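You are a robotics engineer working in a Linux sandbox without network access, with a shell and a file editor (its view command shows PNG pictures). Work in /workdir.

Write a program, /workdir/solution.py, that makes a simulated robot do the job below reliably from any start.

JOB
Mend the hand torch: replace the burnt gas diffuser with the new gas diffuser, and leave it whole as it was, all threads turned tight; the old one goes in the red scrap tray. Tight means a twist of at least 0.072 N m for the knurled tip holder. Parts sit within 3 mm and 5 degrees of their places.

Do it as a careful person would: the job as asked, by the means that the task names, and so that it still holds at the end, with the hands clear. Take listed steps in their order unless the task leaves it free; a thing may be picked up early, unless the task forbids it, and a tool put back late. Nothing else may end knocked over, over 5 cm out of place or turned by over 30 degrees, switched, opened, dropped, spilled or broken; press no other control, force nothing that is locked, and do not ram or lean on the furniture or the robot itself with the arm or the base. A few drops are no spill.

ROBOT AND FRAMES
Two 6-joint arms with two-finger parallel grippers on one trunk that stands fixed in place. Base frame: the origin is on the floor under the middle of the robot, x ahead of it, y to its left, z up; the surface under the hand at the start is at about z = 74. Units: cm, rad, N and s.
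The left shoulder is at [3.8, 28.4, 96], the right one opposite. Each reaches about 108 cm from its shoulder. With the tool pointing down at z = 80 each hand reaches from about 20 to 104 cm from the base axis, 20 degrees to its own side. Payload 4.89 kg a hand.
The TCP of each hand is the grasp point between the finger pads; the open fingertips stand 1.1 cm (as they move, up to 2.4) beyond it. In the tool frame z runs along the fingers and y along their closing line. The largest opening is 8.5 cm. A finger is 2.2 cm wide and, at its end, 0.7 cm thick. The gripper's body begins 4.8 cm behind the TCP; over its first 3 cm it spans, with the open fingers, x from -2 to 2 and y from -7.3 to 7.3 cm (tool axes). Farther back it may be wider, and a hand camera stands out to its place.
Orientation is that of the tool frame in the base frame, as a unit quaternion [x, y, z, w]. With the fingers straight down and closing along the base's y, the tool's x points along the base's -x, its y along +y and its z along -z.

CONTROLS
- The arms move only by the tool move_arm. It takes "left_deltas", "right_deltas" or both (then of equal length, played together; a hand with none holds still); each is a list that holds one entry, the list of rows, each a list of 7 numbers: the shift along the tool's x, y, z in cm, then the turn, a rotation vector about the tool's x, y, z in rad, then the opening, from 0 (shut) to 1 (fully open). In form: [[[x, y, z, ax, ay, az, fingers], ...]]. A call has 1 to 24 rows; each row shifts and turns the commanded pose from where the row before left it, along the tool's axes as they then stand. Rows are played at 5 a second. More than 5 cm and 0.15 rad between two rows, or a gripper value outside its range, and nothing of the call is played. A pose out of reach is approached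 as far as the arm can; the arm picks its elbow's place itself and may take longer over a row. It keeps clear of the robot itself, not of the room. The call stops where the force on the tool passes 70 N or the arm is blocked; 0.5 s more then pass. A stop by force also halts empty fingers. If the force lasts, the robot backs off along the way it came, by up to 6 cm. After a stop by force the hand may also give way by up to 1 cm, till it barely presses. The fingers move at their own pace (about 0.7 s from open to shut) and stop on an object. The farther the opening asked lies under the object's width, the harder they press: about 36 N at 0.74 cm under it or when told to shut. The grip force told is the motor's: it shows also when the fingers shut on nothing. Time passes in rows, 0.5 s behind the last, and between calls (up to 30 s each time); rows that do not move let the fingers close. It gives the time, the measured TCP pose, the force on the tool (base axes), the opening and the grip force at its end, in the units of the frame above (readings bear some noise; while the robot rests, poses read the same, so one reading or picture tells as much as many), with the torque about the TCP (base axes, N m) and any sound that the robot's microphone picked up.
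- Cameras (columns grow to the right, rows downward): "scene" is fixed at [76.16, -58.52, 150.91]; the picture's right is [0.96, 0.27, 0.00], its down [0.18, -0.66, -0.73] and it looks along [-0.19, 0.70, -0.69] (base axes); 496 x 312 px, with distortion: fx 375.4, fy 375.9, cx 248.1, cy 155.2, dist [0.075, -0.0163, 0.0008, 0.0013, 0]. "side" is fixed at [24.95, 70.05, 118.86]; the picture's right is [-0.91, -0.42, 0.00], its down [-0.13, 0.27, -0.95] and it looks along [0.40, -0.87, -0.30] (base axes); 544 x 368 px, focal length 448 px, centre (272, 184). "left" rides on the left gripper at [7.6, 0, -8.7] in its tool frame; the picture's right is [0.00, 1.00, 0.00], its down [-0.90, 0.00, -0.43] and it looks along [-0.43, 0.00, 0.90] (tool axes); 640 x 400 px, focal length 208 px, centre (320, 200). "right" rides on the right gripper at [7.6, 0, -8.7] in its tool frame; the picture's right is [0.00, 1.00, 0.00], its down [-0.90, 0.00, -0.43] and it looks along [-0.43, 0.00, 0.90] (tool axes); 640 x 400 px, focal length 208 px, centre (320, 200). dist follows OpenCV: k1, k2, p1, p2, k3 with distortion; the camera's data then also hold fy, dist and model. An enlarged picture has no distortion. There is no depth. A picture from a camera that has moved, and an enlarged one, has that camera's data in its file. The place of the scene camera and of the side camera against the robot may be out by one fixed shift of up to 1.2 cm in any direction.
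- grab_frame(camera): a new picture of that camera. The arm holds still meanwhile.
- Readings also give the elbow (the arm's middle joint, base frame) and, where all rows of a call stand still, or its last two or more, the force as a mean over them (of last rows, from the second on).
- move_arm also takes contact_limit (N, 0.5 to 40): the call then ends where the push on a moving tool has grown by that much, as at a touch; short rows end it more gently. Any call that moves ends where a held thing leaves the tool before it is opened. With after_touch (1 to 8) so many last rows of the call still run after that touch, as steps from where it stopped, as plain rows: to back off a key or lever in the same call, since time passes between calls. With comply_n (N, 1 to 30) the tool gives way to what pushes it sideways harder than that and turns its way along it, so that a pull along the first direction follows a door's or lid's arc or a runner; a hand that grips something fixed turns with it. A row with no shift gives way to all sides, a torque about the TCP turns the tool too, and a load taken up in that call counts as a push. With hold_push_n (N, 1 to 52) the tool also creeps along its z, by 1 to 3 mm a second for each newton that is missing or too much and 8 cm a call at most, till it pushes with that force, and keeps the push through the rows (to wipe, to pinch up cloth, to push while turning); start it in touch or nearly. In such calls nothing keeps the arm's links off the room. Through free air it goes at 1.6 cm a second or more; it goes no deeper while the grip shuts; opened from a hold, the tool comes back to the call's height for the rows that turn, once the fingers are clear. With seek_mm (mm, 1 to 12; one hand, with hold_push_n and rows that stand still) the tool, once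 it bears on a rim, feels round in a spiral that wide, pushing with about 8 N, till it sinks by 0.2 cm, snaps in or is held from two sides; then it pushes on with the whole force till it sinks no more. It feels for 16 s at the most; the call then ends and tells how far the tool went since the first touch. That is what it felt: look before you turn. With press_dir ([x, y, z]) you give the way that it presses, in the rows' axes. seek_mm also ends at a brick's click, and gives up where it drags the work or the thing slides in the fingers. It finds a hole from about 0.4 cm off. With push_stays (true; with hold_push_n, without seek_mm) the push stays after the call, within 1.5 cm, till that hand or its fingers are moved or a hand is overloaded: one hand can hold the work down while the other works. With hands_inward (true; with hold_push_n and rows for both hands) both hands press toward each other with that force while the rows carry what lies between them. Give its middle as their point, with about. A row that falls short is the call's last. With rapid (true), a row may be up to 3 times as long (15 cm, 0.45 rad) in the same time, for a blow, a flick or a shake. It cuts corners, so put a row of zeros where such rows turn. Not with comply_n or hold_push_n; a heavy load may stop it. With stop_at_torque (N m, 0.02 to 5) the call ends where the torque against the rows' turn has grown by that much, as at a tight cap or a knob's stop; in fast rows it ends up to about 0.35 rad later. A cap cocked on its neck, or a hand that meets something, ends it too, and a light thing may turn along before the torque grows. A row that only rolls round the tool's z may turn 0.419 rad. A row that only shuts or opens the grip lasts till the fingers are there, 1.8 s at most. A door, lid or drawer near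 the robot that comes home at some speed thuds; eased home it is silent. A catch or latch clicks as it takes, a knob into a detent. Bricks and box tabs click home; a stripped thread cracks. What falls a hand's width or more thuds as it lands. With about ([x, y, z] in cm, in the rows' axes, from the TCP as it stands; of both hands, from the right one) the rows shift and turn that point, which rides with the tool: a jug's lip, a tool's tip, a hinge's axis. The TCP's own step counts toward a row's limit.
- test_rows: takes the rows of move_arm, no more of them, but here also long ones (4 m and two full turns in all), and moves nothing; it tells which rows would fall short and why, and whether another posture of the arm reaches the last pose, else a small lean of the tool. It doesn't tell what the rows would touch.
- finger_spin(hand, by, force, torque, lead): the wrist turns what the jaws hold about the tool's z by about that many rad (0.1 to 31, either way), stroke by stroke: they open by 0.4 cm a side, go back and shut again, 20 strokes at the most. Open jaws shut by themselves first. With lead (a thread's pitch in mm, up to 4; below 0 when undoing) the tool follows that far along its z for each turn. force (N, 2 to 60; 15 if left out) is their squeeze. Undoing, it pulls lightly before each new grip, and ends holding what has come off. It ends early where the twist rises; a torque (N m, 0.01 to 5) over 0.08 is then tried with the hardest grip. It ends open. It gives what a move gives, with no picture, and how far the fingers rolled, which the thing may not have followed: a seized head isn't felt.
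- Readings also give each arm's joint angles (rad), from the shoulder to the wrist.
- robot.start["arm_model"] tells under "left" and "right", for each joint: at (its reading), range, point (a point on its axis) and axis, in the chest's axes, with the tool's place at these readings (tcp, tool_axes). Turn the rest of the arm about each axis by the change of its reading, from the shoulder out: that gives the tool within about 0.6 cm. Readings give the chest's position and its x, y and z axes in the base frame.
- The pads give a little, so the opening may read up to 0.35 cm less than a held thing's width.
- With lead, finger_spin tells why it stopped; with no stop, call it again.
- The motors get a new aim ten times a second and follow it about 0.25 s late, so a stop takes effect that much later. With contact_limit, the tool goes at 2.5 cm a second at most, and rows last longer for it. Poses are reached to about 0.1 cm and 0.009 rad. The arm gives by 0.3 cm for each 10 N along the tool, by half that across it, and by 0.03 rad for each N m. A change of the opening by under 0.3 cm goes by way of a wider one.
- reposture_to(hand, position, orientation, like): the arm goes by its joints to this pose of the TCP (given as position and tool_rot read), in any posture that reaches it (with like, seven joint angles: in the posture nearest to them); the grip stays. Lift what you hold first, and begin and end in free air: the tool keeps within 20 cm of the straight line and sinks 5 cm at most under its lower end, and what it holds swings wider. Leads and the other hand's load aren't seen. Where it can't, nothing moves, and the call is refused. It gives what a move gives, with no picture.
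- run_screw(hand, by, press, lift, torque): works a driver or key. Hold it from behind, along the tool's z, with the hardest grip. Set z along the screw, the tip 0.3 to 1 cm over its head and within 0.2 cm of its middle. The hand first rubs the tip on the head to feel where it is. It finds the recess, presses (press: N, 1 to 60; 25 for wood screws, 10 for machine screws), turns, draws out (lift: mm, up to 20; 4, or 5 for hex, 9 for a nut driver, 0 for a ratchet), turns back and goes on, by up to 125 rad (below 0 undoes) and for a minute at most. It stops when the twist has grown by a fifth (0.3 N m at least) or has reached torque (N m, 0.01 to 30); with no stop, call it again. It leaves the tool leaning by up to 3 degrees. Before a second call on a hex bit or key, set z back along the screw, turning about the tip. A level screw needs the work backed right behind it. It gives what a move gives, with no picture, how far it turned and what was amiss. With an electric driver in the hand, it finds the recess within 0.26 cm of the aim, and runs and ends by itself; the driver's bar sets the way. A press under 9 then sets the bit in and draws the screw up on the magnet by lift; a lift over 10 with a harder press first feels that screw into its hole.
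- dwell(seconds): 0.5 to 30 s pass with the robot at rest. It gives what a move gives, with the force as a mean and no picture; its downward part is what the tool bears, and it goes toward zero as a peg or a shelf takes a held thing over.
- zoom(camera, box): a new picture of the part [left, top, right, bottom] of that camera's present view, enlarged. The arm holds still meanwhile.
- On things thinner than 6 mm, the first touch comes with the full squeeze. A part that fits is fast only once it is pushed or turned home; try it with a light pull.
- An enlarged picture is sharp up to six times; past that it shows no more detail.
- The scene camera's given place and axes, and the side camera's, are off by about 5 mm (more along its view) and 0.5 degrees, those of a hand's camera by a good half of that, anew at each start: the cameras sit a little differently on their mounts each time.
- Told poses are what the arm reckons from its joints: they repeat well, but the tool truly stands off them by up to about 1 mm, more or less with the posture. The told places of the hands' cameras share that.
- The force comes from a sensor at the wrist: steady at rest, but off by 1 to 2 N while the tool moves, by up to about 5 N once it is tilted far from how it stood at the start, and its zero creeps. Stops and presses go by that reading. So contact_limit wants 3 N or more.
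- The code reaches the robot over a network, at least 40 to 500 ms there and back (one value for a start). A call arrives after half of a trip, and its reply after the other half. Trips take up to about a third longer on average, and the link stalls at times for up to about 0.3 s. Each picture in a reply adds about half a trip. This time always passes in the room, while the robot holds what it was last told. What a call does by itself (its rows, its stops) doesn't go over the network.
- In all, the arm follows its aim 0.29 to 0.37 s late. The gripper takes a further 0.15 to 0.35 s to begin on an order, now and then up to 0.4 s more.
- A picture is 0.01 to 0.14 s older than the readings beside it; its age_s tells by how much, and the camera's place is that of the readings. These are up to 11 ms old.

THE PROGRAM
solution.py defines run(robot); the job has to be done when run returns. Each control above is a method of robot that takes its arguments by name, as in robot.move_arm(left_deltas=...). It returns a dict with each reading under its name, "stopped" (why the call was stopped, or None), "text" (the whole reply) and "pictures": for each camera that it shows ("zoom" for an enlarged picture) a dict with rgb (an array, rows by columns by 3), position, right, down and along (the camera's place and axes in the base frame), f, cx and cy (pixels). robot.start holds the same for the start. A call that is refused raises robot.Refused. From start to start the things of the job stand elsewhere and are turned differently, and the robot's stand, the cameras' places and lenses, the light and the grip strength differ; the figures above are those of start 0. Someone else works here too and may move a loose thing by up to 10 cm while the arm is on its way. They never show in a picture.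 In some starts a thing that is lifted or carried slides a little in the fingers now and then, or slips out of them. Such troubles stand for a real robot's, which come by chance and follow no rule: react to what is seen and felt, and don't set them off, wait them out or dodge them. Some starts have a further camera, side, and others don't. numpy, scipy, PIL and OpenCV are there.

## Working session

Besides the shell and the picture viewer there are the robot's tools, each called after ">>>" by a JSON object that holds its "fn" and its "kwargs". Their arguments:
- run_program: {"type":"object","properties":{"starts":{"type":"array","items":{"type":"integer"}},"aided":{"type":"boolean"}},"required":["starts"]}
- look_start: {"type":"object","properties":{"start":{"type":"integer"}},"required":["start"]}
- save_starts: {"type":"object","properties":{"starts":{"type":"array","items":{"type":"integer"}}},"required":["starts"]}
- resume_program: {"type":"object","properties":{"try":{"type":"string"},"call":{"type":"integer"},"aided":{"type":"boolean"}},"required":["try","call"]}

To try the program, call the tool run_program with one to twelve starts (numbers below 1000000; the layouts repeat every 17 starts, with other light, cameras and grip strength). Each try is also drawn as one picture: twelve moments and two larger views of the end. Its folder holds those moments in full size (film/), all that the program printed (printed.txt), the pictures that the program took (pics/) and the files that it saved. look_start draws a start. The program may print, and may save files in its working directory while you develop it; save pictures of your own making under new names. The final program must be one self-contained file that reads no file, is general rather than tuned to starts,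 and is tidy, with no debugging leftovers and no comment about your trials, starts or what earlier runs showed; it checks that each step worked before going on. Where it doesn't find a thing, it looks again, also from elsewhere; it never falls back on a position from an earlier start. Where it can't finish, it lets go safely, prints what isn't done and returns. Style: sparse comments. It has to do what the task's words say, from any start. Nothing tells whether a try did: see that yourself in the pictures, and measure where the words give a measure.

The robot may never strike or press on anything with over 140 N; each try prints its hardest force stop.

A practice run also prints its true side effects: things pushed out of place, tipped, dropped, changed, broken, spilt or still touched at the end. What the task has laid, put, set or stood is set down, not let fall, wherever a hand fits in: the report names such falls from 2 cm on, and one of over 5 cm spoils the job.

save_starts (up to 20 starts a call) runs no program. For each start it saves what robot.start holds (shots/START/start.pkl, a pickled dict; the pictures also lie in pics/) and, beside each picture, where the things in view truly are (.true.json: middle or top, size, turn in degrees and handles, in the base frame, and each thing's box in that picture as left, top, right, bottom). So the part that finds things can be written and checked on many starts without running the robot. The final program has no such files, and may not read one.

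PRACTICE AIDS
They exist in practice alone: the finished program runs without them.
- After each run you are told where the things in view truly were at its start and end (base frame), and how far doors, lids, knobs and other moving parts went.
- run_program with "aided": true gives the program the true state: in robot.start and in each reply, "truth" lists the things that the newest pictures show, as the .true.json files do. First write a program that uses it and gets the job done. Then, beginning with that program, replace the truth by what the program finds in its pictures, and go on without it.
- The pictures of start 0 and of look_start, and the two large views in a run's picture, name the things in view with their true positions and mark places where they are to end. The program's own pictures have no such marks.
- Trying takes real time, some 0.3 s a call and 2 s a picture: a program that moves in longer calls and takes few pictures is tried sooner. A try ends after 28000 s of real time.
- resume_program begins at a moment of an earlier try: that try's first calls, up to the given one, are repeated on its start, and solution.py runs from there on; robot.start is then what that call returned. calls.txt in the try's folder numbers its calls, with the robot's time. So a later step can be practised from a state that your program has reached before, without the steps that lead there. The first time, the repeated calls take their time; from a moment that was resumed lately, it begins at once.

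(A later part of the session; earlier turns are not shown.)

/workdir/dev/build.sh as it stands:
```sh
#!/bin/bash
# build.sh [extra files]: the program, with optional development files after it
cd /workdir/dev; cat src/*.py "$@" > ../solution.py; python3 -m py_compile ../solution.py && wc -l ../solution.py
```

```bash
cd /workdir; head -22 runs/028_start12/printed.txt | cut -c1-230; echo; head -30 runs/027_start7/printed.txt | cut -c1-230; echo;  head -24 runs/026_start7/printed.txt | cut -c1-230
```

```text
CASE 017_start12 822 gas shroud
[1735 #13]  grip gas shroud True 2.67 33.0 at [75.54  0.03 90.39] 0.01 -0.0 held [ 0.09 -0.02  5.18]
[1739 #16]   look {'cradle': (75.5, -0.0, 90), 'tray': (63.6, 12.0, 270), 'peg plate': (65.0, -9.0, 90), 'leaflet': (92.2, -9.4, -1)}
[1739 #16]  lower at [ 80.   -16.    74.01] 0.0
[1746 #18]  held gas shroud 0.43 prior 0.2 truth (array([ 77.6, -16. ,  84.4]), 45) seen [ 80.13 -15.83  84.35] shift [-0.18  0.09 -1.59] axis [ 0.37 -0.03 -0.93] was [-0.  0. -1.]
[1756 #20]      move_arm {'contact_limit': 5.0} p [ 80.04 -15.88  77.36] F [-0.6 -0.4  0.6] M [ 0.02 -0.05  0.01] o 2.67 stopped in row 5 (right hand): touch [] {}
[1756 #20]  release ('gas shroud', array([ 79.95, -15.87,  72.18]), array([ 0., -0.,  1.])) F [-0.6 -0.4  0.6]
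[1761 #24]   identify gas shroud [ 79.97 -15.87  74.01] 0.17 [ 76.74 -17.15  76.  ] [-0.95 -0.2  -0.22]
[1766 #26]   look {'cradle': (75.5, -0.0, 90), 'tray': (63.6, 12.0, 270), 'peg plate': (65.0, -9.0, 90), 'leaflet': (92.2, -9.4, -1)}
[1766 #27]   identify gas shroud [ 76.   -17.25  74.01] 0.47 [ 76.05 -17.25  75.28] [-0.98 -0.19 -0.03]
[1766 #28]   identify gas shroud [ 74.5  -17.75  74.01] 0.45 [ 76.03 -17.3   75.34] [-0.99 -0.11 -0.03]
[1766 #29]   identify gas shroud [ 77.25 -17.25  74.01] 0.47 [ 76.05 -17.25  75.28] [-0.98 -0.19 -0.03]
[1784 #31]   identify gas shroud [ 76.05 -17.25  74.01] 0.5 [ 76.12 -17.11  75.36] [0.98 0.16 0.08]
[1790 #33]  triangulate gas shroud 0.6 [ 76.04 -17.14  75.28] [-0.99 -0.16  0.  ] truth (array([ 76.1, -17.1,  75.4]), 90)
[1790 #33]   identify gas shroud [ 76.05 -17.25  74.01] 0.65 [ 76.03 -17.16  75.33] [-0.99 -0.16  0.01]
[1790 #33]  triangulate gas shroud 0.6 [ 76.04 -17.14  75.28] [-0.99 -0.16  0.  ] truth (array([ 76.1, -17.1,  75.4]), 90)
[1790 #33] located gas shroud [ 76.04 -17.14  75.28] [-0.99 -0.16  0.  ]
[1804 #38]  grip gas shroud True 2.65 32.6 at [ 75.26 -17.28  76.75] 0.16 -0.62 held [-3.03 -0.01  4.  ]
[1806 #40]   look {'cradle': (75.5, -0.0, 90), 'tray': (63.6, 12.0, 270), 'peg plate': (65.0, -9.0, 90), 'leaflet': (92.2, -9.4, -1)}
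[1806 #40]  lower at [ 78.   -18.    74.01] 2.4
[1814 #42]  held gas shroud 0.77 prior 0.68 truth (array([ 78. , -18. ,  82.8]), 0) seen [ 78.01 -18.01  82.83] shift [-0.01 -0.02  0.  ] axis [ 0.81  0.   -0.59] was [ 0.81  0.   -0.59]
[1821 #44]      move_arm {'contact_limit': 5.0} p [ 76.92 -17.03  78.81] F [ 3.1 -0.9  0.7] M [ 0.11  0.28 -0.17] o 2.65 stopped in row 8 (right hand): touch [] {}

CASE 017_start7 718 gas shroud
[1390 #12]  grip gas shroud False 1.92 0.1 at [75.47 -0.07 90.41] 0.0 0.0 held 
[1394 #16]   look {'cradle': (75.4, -0.1, 90), 'tray': (63.6, 12.0, 90), 'peg plate': (64.8, -9.2, 90), 'leaflet': (82.6, -1.7, -1)}
[1394 #17]   identify gas shroud [68.5   8.5  74.03] 0.0 [69.54 12.37 76.36] [0.   0.94 0.34]
[1394 #18]   identify gas shroud [ 75.5  -19.75  74.03] 0.0 [ 77.26 -17.62  76.04] [-0.99 -0.03 -0.14]
[1405 #20]   look {'cradle': (75.4, -0.1, 90), 'tray': (63.6, 12.0, 90), 'peg plate': (64.8, -9.2, 90), 'leaflet': (82.6, -1.7, -1)}
[1408 #22]   look {'cradle': (75.4, -0.1, 90), 'tray': (63.6, 12.0, 90), 'peg plate': (64.8, -9.2, 90), 'leaflet': (82.6, -1.7, -1)}
[1412 #24]   look {'cradle': (75.4, -0.1, 90), 'tray': (63.6, 12.0, 90), 'peg plate': (64.8, -9.2, 90), 'leaflet': (82.6, -1.7, -1)}
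[1412 #25]   identify gas shroud [ 75.5  -20.    74.03] 0.0 [ 79.44 -17.19  76.35] [-0.11  0.97  0.21]
[1420 #27]   look {'cradle': (75.4, -0.1, 90), 'tray': (63.6, 12.0, 90), 'peg plate': (64.8, -9.2, 90), 'leaflet': (82.6, -1.7, -1)}
[1420 #28]   identify gas shroud [ 75.25 -20.    74.03] 0.0 [ 79.35 -15.34  75.39] [ 0.07 -0.99 -0.1 ]
[1429 #30]   look {'cradle': (75.4, -0.1, 90), 'tray': (63.6, 12.0, 90), 'peg plate': (64.8, -9.2, 90), 'leaflet': (82.6, -1.7, -1)}
[1429 #31]   identify gas shroud [ 75.5  -20.25  74.03] 0.0 [ 79.16 -17.49  76.06] [ 0.16 -0.97 -0.2 ]
[1438 #33]   identify gas shroud [77.41 -2.06 74.63] 0.41 [75.07 -0.19 76.8 ] [ 0.98  0.21 -0.02]
[1443 #35]  triangulate gas shroud 0.69 [75.32  0.1  76.1 ] [0.98 0.21 0.01] truth (array([75.4,  0.2, 76.1]), 90)
[1443 #35]   identify gas shroud [77.41 -2.06 74.63] 0.63 [75.36  0.13 76.02] [0.98 0.21 0.02]
[1443 #35]  triangulate gas shroud 0.69 [75.32  0.1  76.09] [0.98 0.21 0.01] truth (array([75.4,  0.2, 76.1]), 90)
[1443 #35] located gas shroud [75.32  0.1  76.09] [0.98 0.21 0.01]
[1457 #40]  grip gas shroud True 2.75 39.3 at [72.69 -0.4  77.75] 0.21 -0.62 held [ 2.07 -0.    0.61]
[1458 #42]   look {'cradle': (75.4, -0.1, 90), 'tray': (63.6, 12.0, 90), 'peg plate': (64.8, -9.2, 90), 'leaflet': (82.6, -1.7, -1)}
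[1458 #42]  lower at [52.   -2.   74.03] 0.0
Trouble: there is no free way for the hand.
[1470 #44]   look {'cradle': (75.4, -0.1, 90), 'tray': (63.6, 12.0, 90), 'peg plate': (64.8, -9.2, 90), 'leaflet': (82.6, -1.7, -1)}
[1470 #44]  lower at [52.   -2.   74.03] 0.0
[1483 #46]  held gas shroud 0.76 prior 0.28 truth (array([52.1, -1.9, 79.8]), 105) seen [52.26 -1.89 80.02] shift [-0.07  0.05  0.27] axis [-0.69  0.01  0.72] was [-0.82  0.    0.57]
[1489 #48]      move_arm {'contact_limit': 5.0} p [48.82 -1.98 76.93] F [0.4 0.1 2.8] M [0.02 0.13 0.  ] o 2.75 stopped in row 7 (right hand): touch [] {}
[1489 #48]  release ('gas shroud', array([47.99, -2.  , 75.65]), array([ 1.,  0., -0.])) F [0.4 0.1 2.8]
[1494 #52]   identify gas shroud [51.99 -1.99 74.03] 0.66 [51.64 -2.02 75.33] [ 1.   -0.01 -0.  ]
[1497 #54]  triangulate gas shroud 0.76 [51.64 -2.02 75.31] [ 1.   -0.01  0.  ] truth (array([51.7, -2. , 75.3]), 90)
[1497 #54] located gas shroud [51.64 -2.02 75.31] [ 1.   -0.01  0.  ]

CASE 017_start7 509 tip holder
[1036 #13]  grip tip holder False 0.77 0.2 at [75.45 -0.08 91.5 ] -0.0 -0.01 held 
[1041 #17]   look {'cradle': (75.4, -0.1, 90), 'tray': (63.6, 12.0, 90), 'peg plate': (64.8, -9.2, 90), 'leaflet': (82.6, -1.7, -1)}
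[1041 #18]   identify tip holder [76.75 -3.75 74.63] 0.64 [77.02 -4.24 75.82] [ 0.38 -0.77 -0.52]
[1047 #20]   identify tip holder [77.02 -4.24 74.03] 0.72 [77.14 -4.25 75.29] [ 0.38 -0.77 -0.51]
[1050 #22]  triangulate tip holder 0.72 [77.16 -4.24 75.24] [ 0.38 -0.78 -0.5 ] truth (array([77.2, -4.2, 75.2]), 120)
[1050 #22] located tip holder [77.16 -4.24 75.24] [ 0.38 -0.78 -0.5 ]
[1065 #28]      move_arm {'contact_limit': 5.0} p [77.97 -5.77 77.01] F [-0.8 -1.6  2. ] M [ 0.14 -0.14 -0.04] o 2.36 stopped in row 12 (right hand): touch [] {}
[1067 #29]  grip tip holder True 0.8 39.9 at [77.97 -5.77 77.01] 2.02 -0.3 held [-3.17 -0.    1.72]
[1068 #31]   look {'cradle': (75.4, -0.1, 90), 'tray': (63.6, 12.0, 90), 'peg plate': (64.8, -9.2, 90), 'leaflet': (82.6, -1.7, -1)}
[1068 #31]  lower at [ 76.   -10.    74.03] -0.4
[1080 #34]  held tip holder 0.48 prior 0.38 truth (array([75.9, -9.9, 78.4]), 90) seen [75.85 -9.98 78.39] shift [ 0.11 -0.02 -0.  ] axis [0.97 0.   0.23] was [0.97 0.   0.23]
[1086 #35]      move_arm {'contact_limit': 5.0} p [75.37 -9.77 77.17] F [-0.8 -1.1  1.9] M [ 0.16 -0.13 -0.01] o 0.8 stopped in row 17 (right hand): touch [] {}
[1086 #35]  release ('tip holder', array([ 77.85, -10.82,  74.77]), array([-0.92,  0.39,  0.  ])) F [-0.8 -1.1  1.9]
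[1090 #39]   identify tip holder [ 75.92 -10.01  74.03] 0.74 [ 75.85 -10.08  74.67] [-0.93  0.38 -0.04]
[1094 #41]  triangulate tip holder 0.7 [ 75.78 -10.07  74.87] [-0.93  0.38  0.01] truth (array([ 75.9, -10. ,  74.8]), 89)
[1094 #41] located tip holder [ 75.78 -10.07  74.87] [-0.93  0.38  0.01]
[1110 #50]  grip tip holder True 0.8 39.9 at [73.84 -9.29 76.71] 2.76 0.79 held [1.6  0.01 4.28]
[1112 #52]   look {'cradle': (75.4, -0.1, 90), 'tray': (63.6, 12.0, 90), 'peg plate': (64.8, -9.2, 90), 'leaflet': (82.6, -1.7, -1)}
[1112 #52]  lower at [ 64.   -26.    74.03] 0.0
[1122 #55]  held tip holder 0.62 prior 0.35 truth (array([ 64. , -25.9,  79.5]), 1) seen [ 63.79 -25.92  79.51] shift [0.17 0.02 0.  ] axis [-0.69 -0.01 -0.72] was [-0.69 -0.01 -0.72]
[1128 #57]      move_arm {'contact_limit': 5.0} p [ 62.27 -26.04  78.34] F [ 0.4 -0.5  2.7] M [0.08 0.23 0.05] o 0.8 stopped in row 8 (right hand): touch [] {}
[1128 #57]  release ('tip holder', array([ 64.01, -26.05,  74.04]), array([-0.01, -0.  ,  1.  ])) F [ 0.4 -0.5  2.7]
[1132 #61]   identify tip holder [ 63.99 -26.05  74.03] 0.72 [ 64.05 -25.99  76.14] [-0.  0.  1.]
```

>>> {"fn": "resume_program", "kwargs": {"try": "017_start0", "call": 210, "aided": true}}

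```text
start 0: the program ran to its end; ended at 653 s after 75 calls; force stops 0; side effects: none; picture: runs/029_start0/film.png
truly, at the start (base frame, cm): new gas diffuser middle [63.3, -9.5, 75.0], turned -172.0 degrees; gas shroud middle [65.5, 0.0, 89.2], turned -90.0 degrees; red scrap tray top [53.7, 12.0, 74.4], turned -90.0 degrees; scrap tray middle [53.7, 12.0, 75.2], turned -90.0 degrees
truly, at the end (base frame, cm): new gas diffuser middle [66.1, -35.9, 75.0], turned 165.0 degrees; knurled tip holder middle [58.1, -30.0, 76.1], turned -62.0 degrees; gas shroud middle [70.1, -19.9, 78.0], turned -95.0 degrees; burnt gas diffuser middle [53.7, 12.0, 75.3], turned -180.0 degrees; red scrap tray top [53.7, 12.0, 74.4], turned -90.0 degrees
5 -0.  ] axis [ 0.82 -0.   -0.57] was [ 0.82 -0.   -0.57]
[576 #32]      move_arm {'contact_limit': 5.0} p [ 70.7  -34.78  76.48] F [-1.3  1.4  2.1] M [ 0.02  0.08 -0.14] o 1.8 stopped in row 7 (right hand): touch [] {}
[576 #32]  release ('new gas diffuser', array([ 72.01, -35.98,  74.17]), array([ 0., -0.,  1.])) F [-1.3  1.4  2.1]
[581 #36]   identify new gas diffuser [ 72.01 -35.98  74.06] 0.91 [ 71.99 -36.05  75.05] [0.01 0.   1.  ]
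[586 #38]  triangulate new gas diffuser 0.91 [ 71.97 -36.06  74.98] [0. 0. 1.] truth (array([ 72.1, -36. ,  75. ]), 0)
[586 #38] located new gas diffuser [ 71.97 -36.06  74.98] [0. 0. 1.]
[601 #46]  grip new gas diffuser True 1.93 36.0 at [ 72.11 -36.16  76.77] -0.52 -0.2 held [ 0.73 -0.    2.69]
[603 #48]   look {'cradle': (65.4, -0.1, 90), 'tray': (53.6, 11.9, 90), 'peg plate': (54.8, -9.2, 89), 'leaflet': (82.2, -1.6, -4)}
[603 #48]  lower at [ 70.   -36.    74.06] -1.2
[608 #50]  held new gas diffuser 0.74 prior 0.51 truth (array([ 70. , -36. ,  77.8]), 0) seen [ 69.96 -36.05  77.82] shift [-0.06 -0.04  0.  ] axis [-0.2   0.   -0.98] was [-0.2   0.   -0.98]
[613 #52]      move_arm {'contact_limit': 5.0} p [ 70.08 -36.08  76.76] F [-0.8 -0.2  1.7] M [ 0.08 -0.06  0.  ] o 1.88 stopped in row 7 (right hand): touch [] {}
[613 #52]  release ('new gas diffuser', array([ 70.02, -35.98,  73.99]), array([0.01, 0.01, 1.  ])) F [-0.8 -0.2  1.7]
[617 #56]   identify new gas diffuser [ 70.03 -35.97  74.06] 0.93 [ 69.98 -35.92  75.05] [0.   0.01 1.  ]
[621 #58]  triangulate new gas diffuser 0.9 [ 69.98 -35.97  74.96] [-0.  0.  1.] truth (array([ 70.1, -35.9,  75. ]), 0)
[621 #58] located new gas diffuser [ 69.98 -35.97  74.96] [0. 0. 1.]
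[635 #66]  grip new gas diffuser True 1.96 27.3 at [ 69.7  -36.22  76.82] 0.78 0.2 held [-0.93 -0.    2.73]
RESULT True 127.70000000000005
[637 #67] STEP <lambda>
[637 #68]   look {'cradle': (65.4, -0.1, 90), 'tray': (53.6, 11.9, 90), 'peg plate': (54.8, -9.2, 89), 'leaflet': (82.2, -1.6, -4)}
[637 #68]  lower at [ 66.   -36.    74.06] 1.2
[642 #70]  held new gas diffuser 0.83 prior 0.61 truth (array([ 66.1, -35.9,  77.8]), 0) seen [ 65.95 -35.95  77.81] shift [-0.04  0.03 -0.  ] axis [ 0.2   0.   -0.98] was [ 0.2   0.   -0.98]
[647 #72]      move_arm {'contact_limit': 5.0} p [ 65.87 -36.34  76.79] F [-0.6  0.2  1.8] M [ 0.05 -0.05  0.  ] o 1.96 stopped in row 8 (right hand): touch [] {}
[647 #72]  release ('new gas diffuser', array([ 66.01, -35.97,  73.92]), array([0., 0., 1.])) F [-0.6  0.2  1.8]
```

>>> {"fn": "resume_program", "kwargs": {"try": "017_start0", "call": 605, "aided": true}}

```text
start 0: the program ran to its end; ended at 1306 s after 59 calls; force stops 0; side effects: none; picture: runs/030_start0/film.png
truly, at the start (base frame, cm): new gas diffuser middle [63.3, -9.5, 75.0], turned -172.0 degrees; gas shroud middle [65.5, 0.0, 89.2], turned -90.0 degrees; red scrap tray top [53.7, 12.0, 74.4], turned -90.0 degrees; scrap tray middle [53.7, 12.0, 75.2], turned -90.0 degrees
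truly, at the end (base frame, cm): knurled tip holder middle [74.3, -9.9, 76.1], turned 179.0 degrees; gas shroud middle [62.0, -27.9, 78.0], turned -159.0 degrees; burnt gas diffuser middle [53.7, 12.0, 75.3], turned -180.0 degrees; red scrap tray top [53.7, 12.0, 74.4], turned -90.0 degrees
CASE 017_start0 605 gas shroud
[1219 #13]  grip gas shroud False 1.88 0.1 at [65.43 -0.13 90.46] 0.01 0.0 held 
[1224 #17]   look {'cradle': (65.4, -0.1, 90), 'tray': (53.6, 11.9, 90), 'peg plate': (54.8, -9.2, 89), 'leaflet': (82.2, -1.6, -4)}
[1224 #18]   identify gas shroud [ 56.25 -10.5   74.86] 0.89 [ 56.21 -10.55  78.83] [0. 0. 1.]
[1232 #20]   identify gas shroud [ 56.21 -10.55  74.86] 0.87 [ 56.29 -10.55  78.81] [-0.    0.01  1.  ]
[1237 #22]  triangulate gas shroud 0.87 [ 56.27 -10.51  78.84] [-0.  0.  1.] truth (array([ 56.3, -10.4,  78.8]), 0)
[1237 #22] located gas shroud [ 56.27 -10.51  78.84] [0. 0. 1.]
[1248 #28]  grip gas shroud True 2.68 34.8 at [ 56.29 -10.41  79.92] 0.01 -0.0 held [ 0.04 -0.02  5.08]
[1250 #30]   look {'cradle': (65.4, -0.1, 90), 'tray': (53.8, 10.4, 91), 'peg plate': (54.8, -9.2, 89), 'leaflet': (82.2, -1.6, -4)}
[1250 #30]  lower at [ 62.   -28.    74.06] 0.0
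[1254 #32]  held gas shroud 0.74 prior 0.7 truth (array([ 62. , -28. ,  82.8]), 0) seen [ 61.93 -28.02  82.8 ] shift [-0.02  0.01 -0.  ] axis [-0.    0.01 -1.  ] was [-0.    0.01 -1.  ]
[1263 #36]      move_arm {'contact_limit': 5.0} p [ 62.06 -28.03  79.12] F [-0.2 -0.7  0.5] M [ 0.08 -0.03  0.03] o 2.68 stopped in row 7 (right hand): touch [] {}
[1263 #36]  release ('gas shroud', array([ 62.03, -28.05,  74.04]), array([0.01, 0.01, 1.  ])) F [-0.2 -0.7  0.5]
[1268 #40]   identify gas shroud [ 62.05 -28.03  74.06] 0.89 [ 62.02 -28.09  78.03] [-0.  0.  1.]
[1272 #42]  triangulate gas shroud 0.88 [ 62.03 -28.08  78.  ] [-0.  0.  1.] truth (array([ 62.1, -28. ,  78. ]), 0)
[1272 #42] located gas shroud [ 62.03 -28.08  78.  ] [0. 0. 1.]
[1286 #50]  grip gas shroud True 2.76 35.9 at [ 62.12 -28.06  79.02] 0.78 -0.0 held [ 0.08 -0.01  5.02]
RESULT True 83.90000000000009
[1288 #51] STEP <lambda>
[1288 #52]   look {'cradle': (65.4, -0.1, 90), 'tray': (53.8, 10.4, 91), 'peg plate': (54.8, -9.2, 89), 'leaflet': (82.2, -1.6, -4)}
[1288 #52]  lower at [ 62.   -28.    74.06] 0.0
[1292 #54]  held gas shroud 0.76 prior 0.65 truth (array([ 62.1, -28. ,  82.9]), 0) seen [ 62.12 -28.    82.88] shift [-0.06 -0.   -0.  ] axis [-0.  0. -1.] was [-0.  0. -1.]
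[1298 #56]      move_arm {'contact_limit': 5.0} p [ 61.99 -27.94  79.01] F [-0.1 -0.5  1.2] M [0.08 0.   0.05] o 2.76 stopped in row 7 (right hand): touch [] {}
[1298 #56]  release ('gas shroud', array([ 61.97, -27.93,  73.99]), array([-0., -0.,  1.])) F [-0.1 -0.5  1.2]
```

>>> {"fn": "resume_program", "kwargs": {"try": "017_start1", "call": 444, "aided": true}}

```text
start 1: the program ran to its end; ended at 1259 s after 98 calls; force stops 0; side effects: wt shroud is still touched; picture: runs/031_start1/film.png
truly, at the start (base frame, cm): new gas diffuser middle [65.5, -1.0, 75.0], turned 8.0 degrees; gas shroud middle [60.5, -5.0, 89.2], turned -90.0 degrees; red scrap tray top [48.7, 7.0, 74.4], turned -90.0 degrees; leaflet middle [79.8, 0.4, 87.3], turned -92.0 degrees
truly, at the end (base frame, cm): new gas diffuser middle [36.0, -30.0, 75.0], turned 81.0 degrees; knurled tip holder middle [42.1, -10.0, 76.1], turned 79.0 degrees; gas shroud middle [17.3, -17.8, 75.1], turned 0.0 degrees; burnt gas diffuser middle [64.1, -30.0, 75.0], turned -90.0 degrees; red scrap tray top [48.7, 7.0, 74.4], turned -90.0 degrees
 shift [ 0.07  0.03 -0.  ] axis [ 0.81 -0.   -0.59] was [ 0.81 -0.   -0.59]
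[1188 #61]      move_arm {'contact_limit': 5.0} p [ 37.2  -21.29  76.45] F [2.6 0.6 0. ] M [0.01 0.21 0.27] o 1.81 stopped in row 7 (right hand): touch [] {}
[1188 #61]  release ('new gas diffuser', array([ 35.96, -20.01,  74.13]), array([-0.01,  0.01,  1.  ])) F [2.6 0.6 0. ]
[1194 #65]   identify new gas diffuser [ 35.95 -20.    73.98] 0.94 [ 36.01 -19.99  74.96] [-0.  0.  1.]
[1198 #67]  triangulate new gas diffuser 0.92 [ 36.02 -19.99  74.94] [-0.  0.  1.] truth (array([ 36., -20.,  75.]), 0)
[1198 #67] located new gas diffuser [ 36.02 -19.99  74.94] [0. 0. 1.]
[1209 #72]  grip new gas diffuser True 1.81 25.8 at [ 35.95 -20.    76.7 ] 0.0 0.2 held [-0.61  0.    2.69]
[1212 #74]   look {'cradle': (60.5, -5.0, 90), 'tray': (48.8, 6.8, 90), 'peg plate': (50.0, -14.0, 90), 'leaflet': (70.6, 0.4, -1)}
[1212 #74]  lower at [ 36.   -30.    73.98] 0.0
[1216 #76]  held new gas diffuser 0.66 prior 0.55 truth (array([ 36. , -30. ,  77.7]), 0) seen [ 35.97 -29.98  77.64] shift [ 0.06  0.02 -0.  ] axis [ 0.2  -0.   -0.98] was [ 0.2  -0.   -0.98]
[1221 #78]      move_arm {'contact_limit': 5.0} p [ 36.   -29.97  76.7 ] F [0.7 0.5 0.9] M [-0.07  0.03  0.05] o 1.81 stopped in row 8 (right hand): touch [] {}
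[1221 #78]  release ('new gas diffuser', array([ 36.  , -29.96,  73.96]), array([ 0., -0.,  1.])) F [0.7 0.5 0.9]
[1226 #82]   identify new gas diffuser [ 36.   -29.97  73.98] 0.94 [ 36.   -29.91  74.95] [-0.  0.  1.]
[1229 #84]  triangulate new gas diffuser 0.87 [ 36.03 -29.91  74.91] [-0. -0.  1.] truth (array([ 36., -30.,  75.]), 0)
[1229 #84] located new gas diffuser [ 36.03 -29.91  74.91] [0. 0. 1.]
[1240 #89]  grip new gas diffuser True 1.91 29.7 at [ 35.87 -30.    76.69] 0.52 0.2 held [-0.74  0.    2.68]
RESULT True 170.5
[1242 #90] STEP <lambda>
[1242 #91]   look {'cradle': (60.5, -5.0, 90), 'tray': (48.8, 6.8, 90), 'peg plate': (50.0, -14.0, 90), 'leaflet': (70.6, 0.4, -1)}
[1242 #91]  lower at [ 36.   -30.    73.98] 0.0
[1247 #93]  held new gas diffuser 0.8 prior 0.44 truth (array([ 36. , -30. ,  77.8]), 0) seen [ 35.99 -29.95  77.71] shift [0.06 0.07 0.  ] axis [ 0.2  -0.   -0.98] was [ 0.2  -0.   -0.98]
[1252 #95]      move_arm {'contact_limit': 5.0} p [ 35.9  -30.    76.67] F [0.5 0.5 1.2] M [-0.07 -0.01  0.02] o 1.91 stopped in row 8 (right hand): touch [] {}
[1252 #95]  release ('new gas diffuser', array([ 36.02, -29.99,  73.9 ]), array([ 0.  , -0.01,  1.  ])) F [0.5 0.5 1.2]
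```

```bash
cd /workdir/dev; cp -r src src_v17; ./build.sh debug.py
```

```text
1719 ../solution.py
```

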